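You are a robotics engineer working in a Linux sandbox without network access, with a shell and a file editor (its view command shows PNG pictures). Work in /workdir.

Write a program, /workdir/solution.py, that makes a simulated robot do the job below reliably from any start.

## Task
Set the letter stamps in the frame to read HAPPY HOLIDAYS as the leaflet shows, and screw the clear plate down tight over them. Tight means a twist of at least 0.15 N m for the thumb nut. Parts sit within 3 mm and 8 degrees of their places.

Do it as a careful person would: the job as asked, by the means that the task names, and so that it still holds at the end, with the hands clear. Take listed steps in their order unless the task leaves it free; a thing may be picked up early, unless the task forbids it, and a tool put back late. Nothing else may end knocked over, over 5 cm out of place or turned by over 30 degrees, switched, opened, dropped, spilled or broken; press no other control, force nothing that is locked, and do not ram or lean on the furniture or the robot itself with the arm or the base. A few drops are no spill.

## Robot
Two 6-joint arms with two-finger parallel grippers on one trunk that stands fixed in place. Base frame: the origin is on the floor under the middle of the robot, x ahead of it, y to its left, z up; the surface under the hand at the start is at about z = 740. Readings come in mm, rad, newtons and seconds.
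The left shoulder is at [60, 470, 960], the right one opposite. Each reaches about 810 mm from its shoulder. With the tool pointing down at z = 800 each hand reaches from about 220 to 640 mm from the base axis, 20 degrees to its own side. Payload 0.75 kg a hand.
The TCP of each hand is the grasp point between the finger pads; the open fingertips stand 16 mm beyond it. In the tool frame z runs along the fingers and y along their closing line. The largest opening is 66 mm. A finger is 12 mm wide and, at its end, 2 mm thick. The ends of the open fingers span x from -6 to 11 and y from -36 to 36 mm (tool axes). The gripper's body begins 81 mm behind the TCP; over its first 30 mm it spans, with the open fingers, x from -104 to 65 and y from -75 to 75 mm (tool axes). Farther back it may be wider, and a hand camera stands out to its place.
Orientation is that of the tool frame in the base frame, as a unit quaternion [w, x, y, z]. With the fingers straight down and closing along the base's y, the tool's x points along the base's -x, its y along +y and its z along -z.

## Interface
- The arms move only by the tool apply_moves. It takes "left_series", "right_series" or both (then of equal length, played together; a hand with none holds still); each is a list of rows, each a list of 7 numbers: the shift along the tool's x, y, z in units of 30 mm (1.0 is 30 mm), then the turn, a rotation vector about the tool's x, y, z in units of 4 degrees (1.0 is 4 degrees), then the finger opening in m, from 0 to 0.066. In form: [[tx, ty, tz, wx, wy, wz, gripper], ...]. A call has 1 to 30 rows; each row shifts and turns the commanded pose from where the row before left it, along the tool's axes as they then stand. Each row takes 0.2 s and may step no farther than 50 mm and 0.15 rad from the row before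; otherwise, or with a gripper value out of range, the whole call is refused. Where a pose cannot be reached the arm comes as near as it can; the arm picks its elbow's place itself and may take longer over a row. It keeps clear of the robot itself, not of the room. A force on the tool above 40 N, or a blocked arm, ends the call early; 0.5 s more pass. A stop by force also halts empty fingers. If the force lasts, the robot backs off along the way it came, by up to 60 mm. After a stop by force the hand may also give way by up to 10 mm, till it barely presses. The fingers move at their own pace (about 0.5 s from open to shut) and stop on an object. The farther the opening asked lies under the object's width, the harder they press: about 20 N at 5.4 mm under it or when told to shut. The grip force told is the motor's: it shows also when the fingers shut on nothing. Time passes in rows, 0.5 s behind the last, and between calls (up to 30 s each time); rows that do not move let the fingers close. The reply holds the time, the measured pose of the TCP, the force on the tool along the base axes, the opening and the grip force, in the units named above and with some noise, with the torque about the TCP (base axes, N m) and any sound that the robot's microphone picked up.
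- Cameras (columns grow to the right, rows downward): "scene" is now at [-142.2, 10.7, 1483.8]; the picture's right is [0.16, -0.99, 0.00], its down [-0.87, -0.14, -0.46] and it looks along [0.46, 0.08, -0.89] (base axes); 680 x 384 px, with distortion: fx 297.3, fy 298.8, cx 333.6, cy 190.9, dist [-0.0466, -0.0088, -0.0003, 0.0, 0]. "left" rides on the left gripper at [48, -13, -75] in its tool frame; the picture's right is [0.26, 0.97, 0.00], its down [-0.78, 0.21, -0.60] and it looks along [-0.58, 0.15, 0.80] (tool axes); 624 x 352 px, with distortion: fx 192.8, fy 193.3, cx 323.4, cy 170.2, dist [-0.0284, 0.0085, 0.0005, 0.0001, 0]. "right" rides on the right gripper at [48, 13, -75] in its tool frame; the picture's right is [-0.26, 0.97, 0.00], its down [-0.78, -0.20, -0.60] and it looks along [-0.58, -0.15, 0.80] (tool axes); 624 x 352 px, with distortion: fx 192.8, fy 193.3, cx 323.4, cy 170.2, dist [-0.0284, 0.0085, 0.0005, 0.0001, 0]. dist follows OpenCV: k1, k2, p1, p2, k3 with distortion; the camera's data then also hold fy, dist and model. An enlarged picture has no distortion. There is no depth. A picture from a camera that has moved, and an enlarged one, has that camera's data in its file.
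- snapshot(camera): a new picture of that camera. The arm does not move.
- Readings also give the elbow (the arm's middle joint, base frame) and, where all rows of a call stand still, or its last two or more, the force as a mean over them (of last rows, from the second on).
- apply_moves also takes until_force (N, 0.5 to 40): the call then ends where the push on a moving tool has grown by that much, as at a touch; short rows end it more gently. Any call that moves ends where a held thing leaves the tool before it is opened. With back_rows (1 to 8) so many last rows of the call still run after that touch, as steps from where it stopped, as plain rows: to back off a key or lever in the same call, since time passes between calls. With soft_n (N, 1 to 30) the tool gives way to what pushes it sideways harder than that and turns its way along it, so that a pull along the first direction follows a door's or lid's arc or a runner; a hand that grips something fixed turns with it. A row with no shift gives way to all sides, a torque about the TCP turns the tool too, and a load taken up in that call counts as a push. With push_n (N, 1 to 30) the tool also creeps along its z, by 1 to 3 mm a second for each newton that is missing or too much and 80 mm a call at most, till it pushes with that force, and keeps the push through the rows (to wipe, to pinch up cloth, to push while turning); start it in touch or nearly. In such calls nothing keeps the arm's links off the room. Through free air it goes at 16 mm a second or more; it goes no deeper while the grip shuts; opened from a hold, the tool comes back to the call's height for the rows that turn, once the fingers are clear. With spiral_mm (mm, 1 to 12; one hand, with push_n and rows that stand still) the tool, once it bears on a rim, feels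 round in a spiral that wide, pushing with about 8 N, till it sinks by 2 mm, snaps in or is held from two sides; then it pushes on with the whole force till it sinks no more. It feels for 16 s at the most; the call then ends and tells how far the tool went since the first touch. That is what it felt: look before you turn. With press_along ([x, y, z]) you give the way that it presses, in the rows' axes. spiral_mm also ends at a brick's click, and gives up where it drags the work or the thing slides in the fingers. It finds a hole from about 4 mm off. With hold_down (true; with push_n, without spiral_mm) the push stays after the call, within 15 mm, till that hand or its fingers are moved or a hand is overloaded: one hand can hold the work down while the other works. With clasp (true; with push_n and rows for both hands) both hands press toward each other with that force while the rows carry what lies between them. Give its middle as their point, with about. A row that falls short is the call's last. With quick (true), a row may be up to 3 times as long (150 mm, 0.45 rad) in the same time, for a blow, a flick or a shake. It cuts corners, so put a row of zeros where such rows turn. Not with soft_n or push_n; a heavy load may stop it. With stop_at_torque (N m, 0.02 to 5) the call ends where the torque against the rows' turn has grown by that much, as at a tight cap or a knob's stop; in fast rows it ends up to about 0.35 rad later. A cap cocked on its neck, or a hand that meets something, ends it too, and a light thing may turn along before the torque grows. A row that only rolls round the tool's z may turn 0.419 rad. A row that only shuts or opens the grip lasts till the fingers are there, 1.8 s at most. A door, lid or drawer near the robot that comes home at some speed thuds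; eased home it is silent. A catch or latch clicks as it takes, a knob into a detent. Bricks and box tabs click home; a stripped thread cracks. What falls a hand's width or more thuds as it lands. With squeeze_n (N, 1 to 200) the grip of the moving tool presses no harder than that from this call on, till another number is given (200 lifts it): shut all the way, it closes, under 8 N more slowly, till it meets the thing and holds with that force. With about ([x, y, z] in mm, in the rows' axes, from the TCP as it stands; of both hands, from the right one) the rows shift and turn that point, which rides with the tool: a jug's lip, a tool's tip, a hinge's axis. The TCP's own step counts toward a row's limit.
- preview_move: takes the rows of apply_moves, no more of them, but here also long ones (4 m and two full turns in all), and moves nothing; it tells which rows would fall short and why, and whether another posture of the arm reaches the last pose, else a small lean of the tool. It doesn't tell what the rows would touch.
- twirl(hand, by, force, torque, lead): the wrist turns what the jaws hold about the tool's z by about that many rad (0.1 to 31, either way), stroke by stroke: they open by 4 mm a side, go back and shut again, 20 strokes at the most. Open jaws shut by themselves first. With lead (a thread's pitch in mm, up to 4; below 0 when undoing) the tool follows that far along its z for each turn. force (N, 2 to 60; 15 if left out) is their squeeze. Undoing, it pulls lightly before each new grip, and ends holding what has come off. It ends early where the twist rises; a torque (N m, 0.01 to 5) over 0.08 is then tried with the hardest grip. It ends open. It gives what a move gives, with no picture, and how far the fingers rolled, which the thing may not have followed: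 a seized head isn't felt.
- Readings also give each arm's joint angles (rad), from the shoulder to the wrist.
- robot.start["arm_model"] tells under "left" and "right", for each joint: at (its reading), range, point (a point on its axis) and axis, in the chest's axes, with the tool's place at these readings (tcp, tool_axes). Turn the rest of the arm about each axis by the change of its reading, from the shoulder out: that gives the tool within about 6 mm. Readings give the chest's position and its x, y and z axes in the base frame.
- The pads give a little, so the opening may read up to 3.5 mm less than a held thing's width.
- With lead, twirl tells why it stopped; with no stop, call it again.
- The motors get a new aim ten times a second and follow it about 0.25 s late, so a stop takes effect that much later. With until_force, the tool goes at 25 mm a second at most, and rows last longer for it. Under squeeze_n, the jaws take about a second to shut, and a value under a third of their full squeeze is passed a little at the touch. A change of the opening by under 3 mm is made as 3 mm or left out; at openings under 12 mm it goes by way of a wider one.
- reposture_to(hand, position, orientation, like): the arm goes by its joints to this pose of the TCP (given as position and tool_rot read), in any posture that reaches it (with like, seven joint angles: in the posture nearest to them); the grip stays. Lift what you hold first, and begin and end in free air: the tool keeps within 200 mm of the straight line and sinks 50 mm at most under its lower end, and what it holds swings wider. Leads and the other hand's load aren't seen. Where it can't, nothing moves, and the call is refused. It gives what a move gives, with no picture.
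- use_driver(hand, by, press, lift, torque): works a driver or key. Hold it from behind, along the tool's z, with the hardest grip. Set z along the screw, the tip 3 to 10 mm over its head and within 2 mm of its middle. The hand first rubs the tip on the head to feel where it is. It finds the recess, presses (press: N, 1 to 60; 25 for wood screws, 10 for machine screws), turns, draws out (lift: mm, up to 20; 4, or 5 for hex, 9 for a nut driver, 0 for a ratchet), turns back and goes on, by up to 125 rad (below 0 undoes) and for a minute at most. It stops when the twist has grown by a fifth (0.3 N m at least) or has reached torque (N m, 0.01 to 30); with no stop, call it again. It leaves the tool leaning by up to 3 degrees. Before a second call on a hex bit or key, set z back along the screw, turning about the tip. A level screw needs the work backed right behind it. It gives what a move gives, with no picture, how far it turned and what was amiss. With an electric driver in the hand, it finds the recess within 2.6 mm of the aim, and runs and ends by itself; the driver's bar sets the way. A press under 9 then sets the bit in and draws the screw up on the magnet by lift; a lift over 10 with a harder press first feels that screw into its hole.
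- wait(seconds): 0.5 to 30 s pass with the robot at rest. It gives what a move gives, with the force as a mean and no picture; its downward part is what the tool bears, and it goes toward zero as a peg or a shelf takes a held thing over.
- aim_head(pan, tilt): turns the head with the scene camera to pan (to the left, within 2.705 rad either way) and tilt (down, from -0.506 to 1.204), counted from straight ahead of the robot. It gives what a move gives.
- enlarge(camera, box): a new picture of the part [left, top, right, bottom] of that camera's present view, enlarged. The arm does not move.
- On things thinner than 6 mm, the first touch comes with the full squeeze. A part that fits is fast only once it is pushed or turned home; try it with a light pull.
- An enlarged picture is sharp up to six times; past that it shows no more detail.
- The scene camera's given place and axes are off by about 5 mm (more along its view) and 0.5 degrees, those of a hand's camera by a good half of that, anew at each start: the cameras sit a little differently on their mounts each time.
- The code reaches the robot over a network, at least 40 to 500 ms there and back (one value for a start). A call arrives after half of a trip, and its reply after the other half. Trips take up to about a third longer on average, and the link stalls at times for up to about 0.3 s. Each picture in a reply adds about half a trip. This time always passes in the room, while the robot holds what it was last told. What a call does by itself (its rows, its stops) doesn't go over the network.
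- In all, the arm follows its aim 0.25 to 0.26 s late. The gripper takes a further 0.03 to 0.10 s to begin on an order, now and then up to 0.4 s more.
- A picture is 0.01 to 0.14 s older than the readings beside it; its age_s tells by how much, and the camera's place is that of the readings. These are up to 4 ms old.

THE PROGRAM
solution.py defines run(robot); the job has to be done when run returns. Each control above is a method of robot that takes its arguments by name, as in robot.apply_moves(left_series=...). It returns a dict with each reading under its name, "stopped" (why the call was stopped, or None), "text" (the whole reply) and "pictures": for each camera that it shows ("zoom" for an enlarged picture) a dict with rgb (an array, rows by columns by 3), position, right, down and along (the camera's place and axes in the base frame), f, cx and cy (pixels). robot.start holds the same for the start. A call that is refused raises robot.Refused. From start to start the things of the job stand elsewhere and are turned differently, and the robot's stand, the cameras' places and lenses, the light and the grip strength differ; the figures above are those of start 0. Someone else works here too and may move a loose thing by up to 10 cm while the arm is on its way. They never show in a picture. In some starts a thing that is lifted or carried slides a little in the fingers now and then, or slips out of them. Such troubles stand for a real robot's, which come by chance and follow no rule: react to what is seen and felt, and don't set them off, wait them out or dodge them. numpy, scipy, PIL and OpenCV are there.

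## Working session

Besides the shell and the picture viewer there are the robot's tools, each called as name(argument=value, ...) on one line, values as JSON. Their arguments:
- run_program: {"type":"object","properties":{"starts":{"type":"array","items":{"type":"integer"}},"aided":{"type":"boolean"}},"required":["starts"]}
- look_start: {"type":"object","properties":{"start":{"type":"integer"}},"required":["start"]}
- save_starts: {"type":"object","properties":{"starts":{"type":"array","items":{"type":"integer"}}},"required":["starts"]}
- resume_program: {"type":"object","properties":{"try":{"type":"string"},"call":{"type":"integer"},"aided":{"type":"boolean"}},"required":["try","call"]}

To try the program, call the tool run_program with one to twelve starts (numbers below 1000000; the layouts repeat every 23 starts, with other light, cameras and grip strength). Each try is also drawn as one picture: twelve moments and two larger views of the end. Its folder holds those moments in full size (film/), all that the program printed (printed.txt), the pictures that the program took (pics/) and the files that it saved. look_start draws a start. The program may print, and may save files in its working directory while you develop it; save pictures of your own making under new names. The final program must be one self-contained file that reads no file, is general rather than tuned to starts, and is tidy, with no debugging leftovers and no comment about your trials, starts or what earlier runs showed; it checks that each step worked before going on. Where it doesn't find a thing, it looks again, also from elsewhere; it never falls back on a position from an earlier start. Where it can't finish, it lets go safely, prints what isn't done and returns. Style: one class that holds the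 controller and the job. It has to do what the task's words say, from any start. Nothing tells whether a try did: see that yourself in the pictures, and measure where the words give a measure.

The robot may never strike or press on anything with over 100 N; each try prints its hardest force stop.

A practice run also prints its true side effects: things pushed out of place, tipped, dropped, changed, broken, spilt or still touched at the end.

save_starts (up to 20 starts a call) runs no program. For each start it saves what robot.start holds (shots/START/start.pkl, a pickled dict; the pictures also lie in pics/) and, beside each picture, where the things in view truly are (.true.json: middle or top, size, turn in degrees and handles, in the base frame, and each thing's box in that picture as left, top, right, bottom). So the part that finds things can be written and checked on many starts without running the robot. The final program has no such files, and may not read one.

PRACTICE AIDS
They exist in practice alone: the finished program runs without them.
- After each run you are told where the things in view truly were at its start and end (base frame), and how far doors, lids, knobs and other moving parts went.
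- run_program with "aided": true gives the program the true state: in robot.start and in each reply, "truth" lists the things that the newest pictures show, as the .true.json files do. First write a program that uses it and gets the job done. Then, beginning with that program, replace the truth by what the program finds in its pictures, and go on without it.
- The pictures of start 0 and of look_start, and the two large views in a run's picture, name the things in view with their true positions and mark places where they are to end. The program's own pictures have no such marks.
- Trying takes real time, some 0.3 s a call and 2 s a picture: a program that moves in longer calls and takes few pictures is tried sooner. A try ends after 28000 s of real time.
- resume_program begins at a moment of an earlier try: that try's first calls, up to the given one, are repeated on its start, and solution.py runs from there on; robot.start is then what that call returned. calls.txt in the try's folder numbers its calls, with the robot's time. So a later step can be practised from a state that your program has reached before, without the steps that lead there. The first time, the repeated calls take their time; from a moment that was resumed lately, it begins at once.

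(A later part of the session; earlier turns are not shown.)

View /workdir/view/r044_123.png

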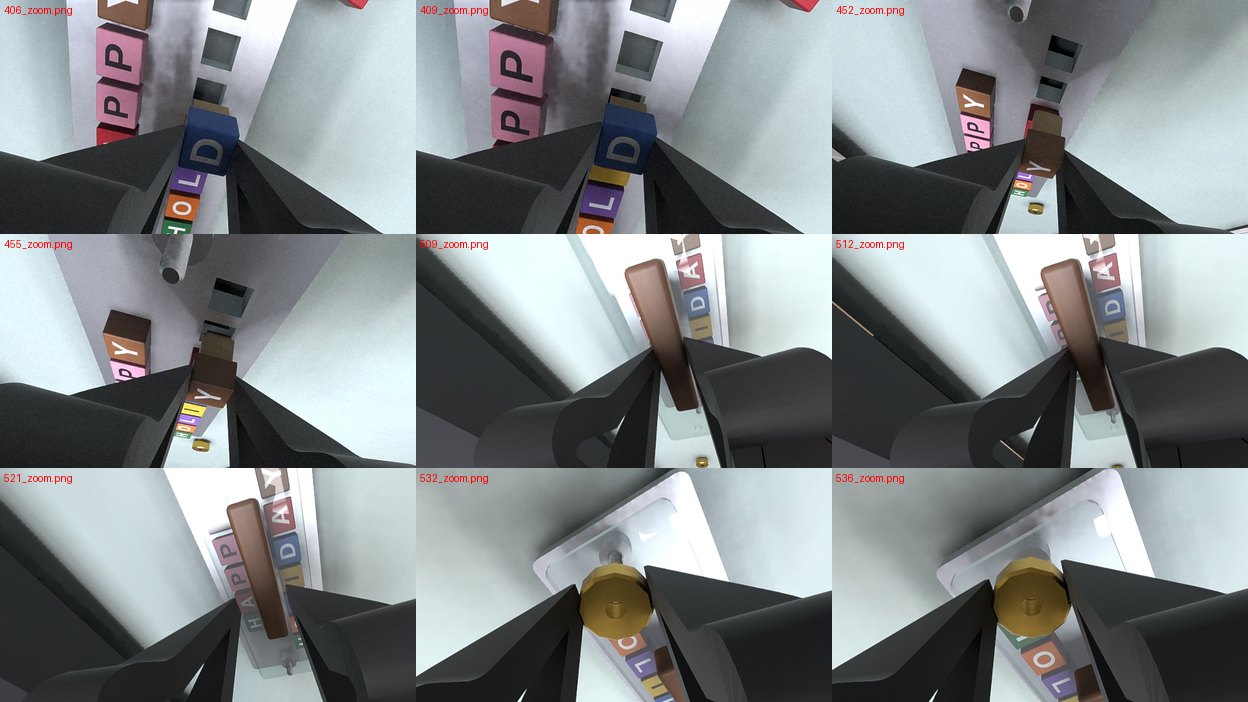

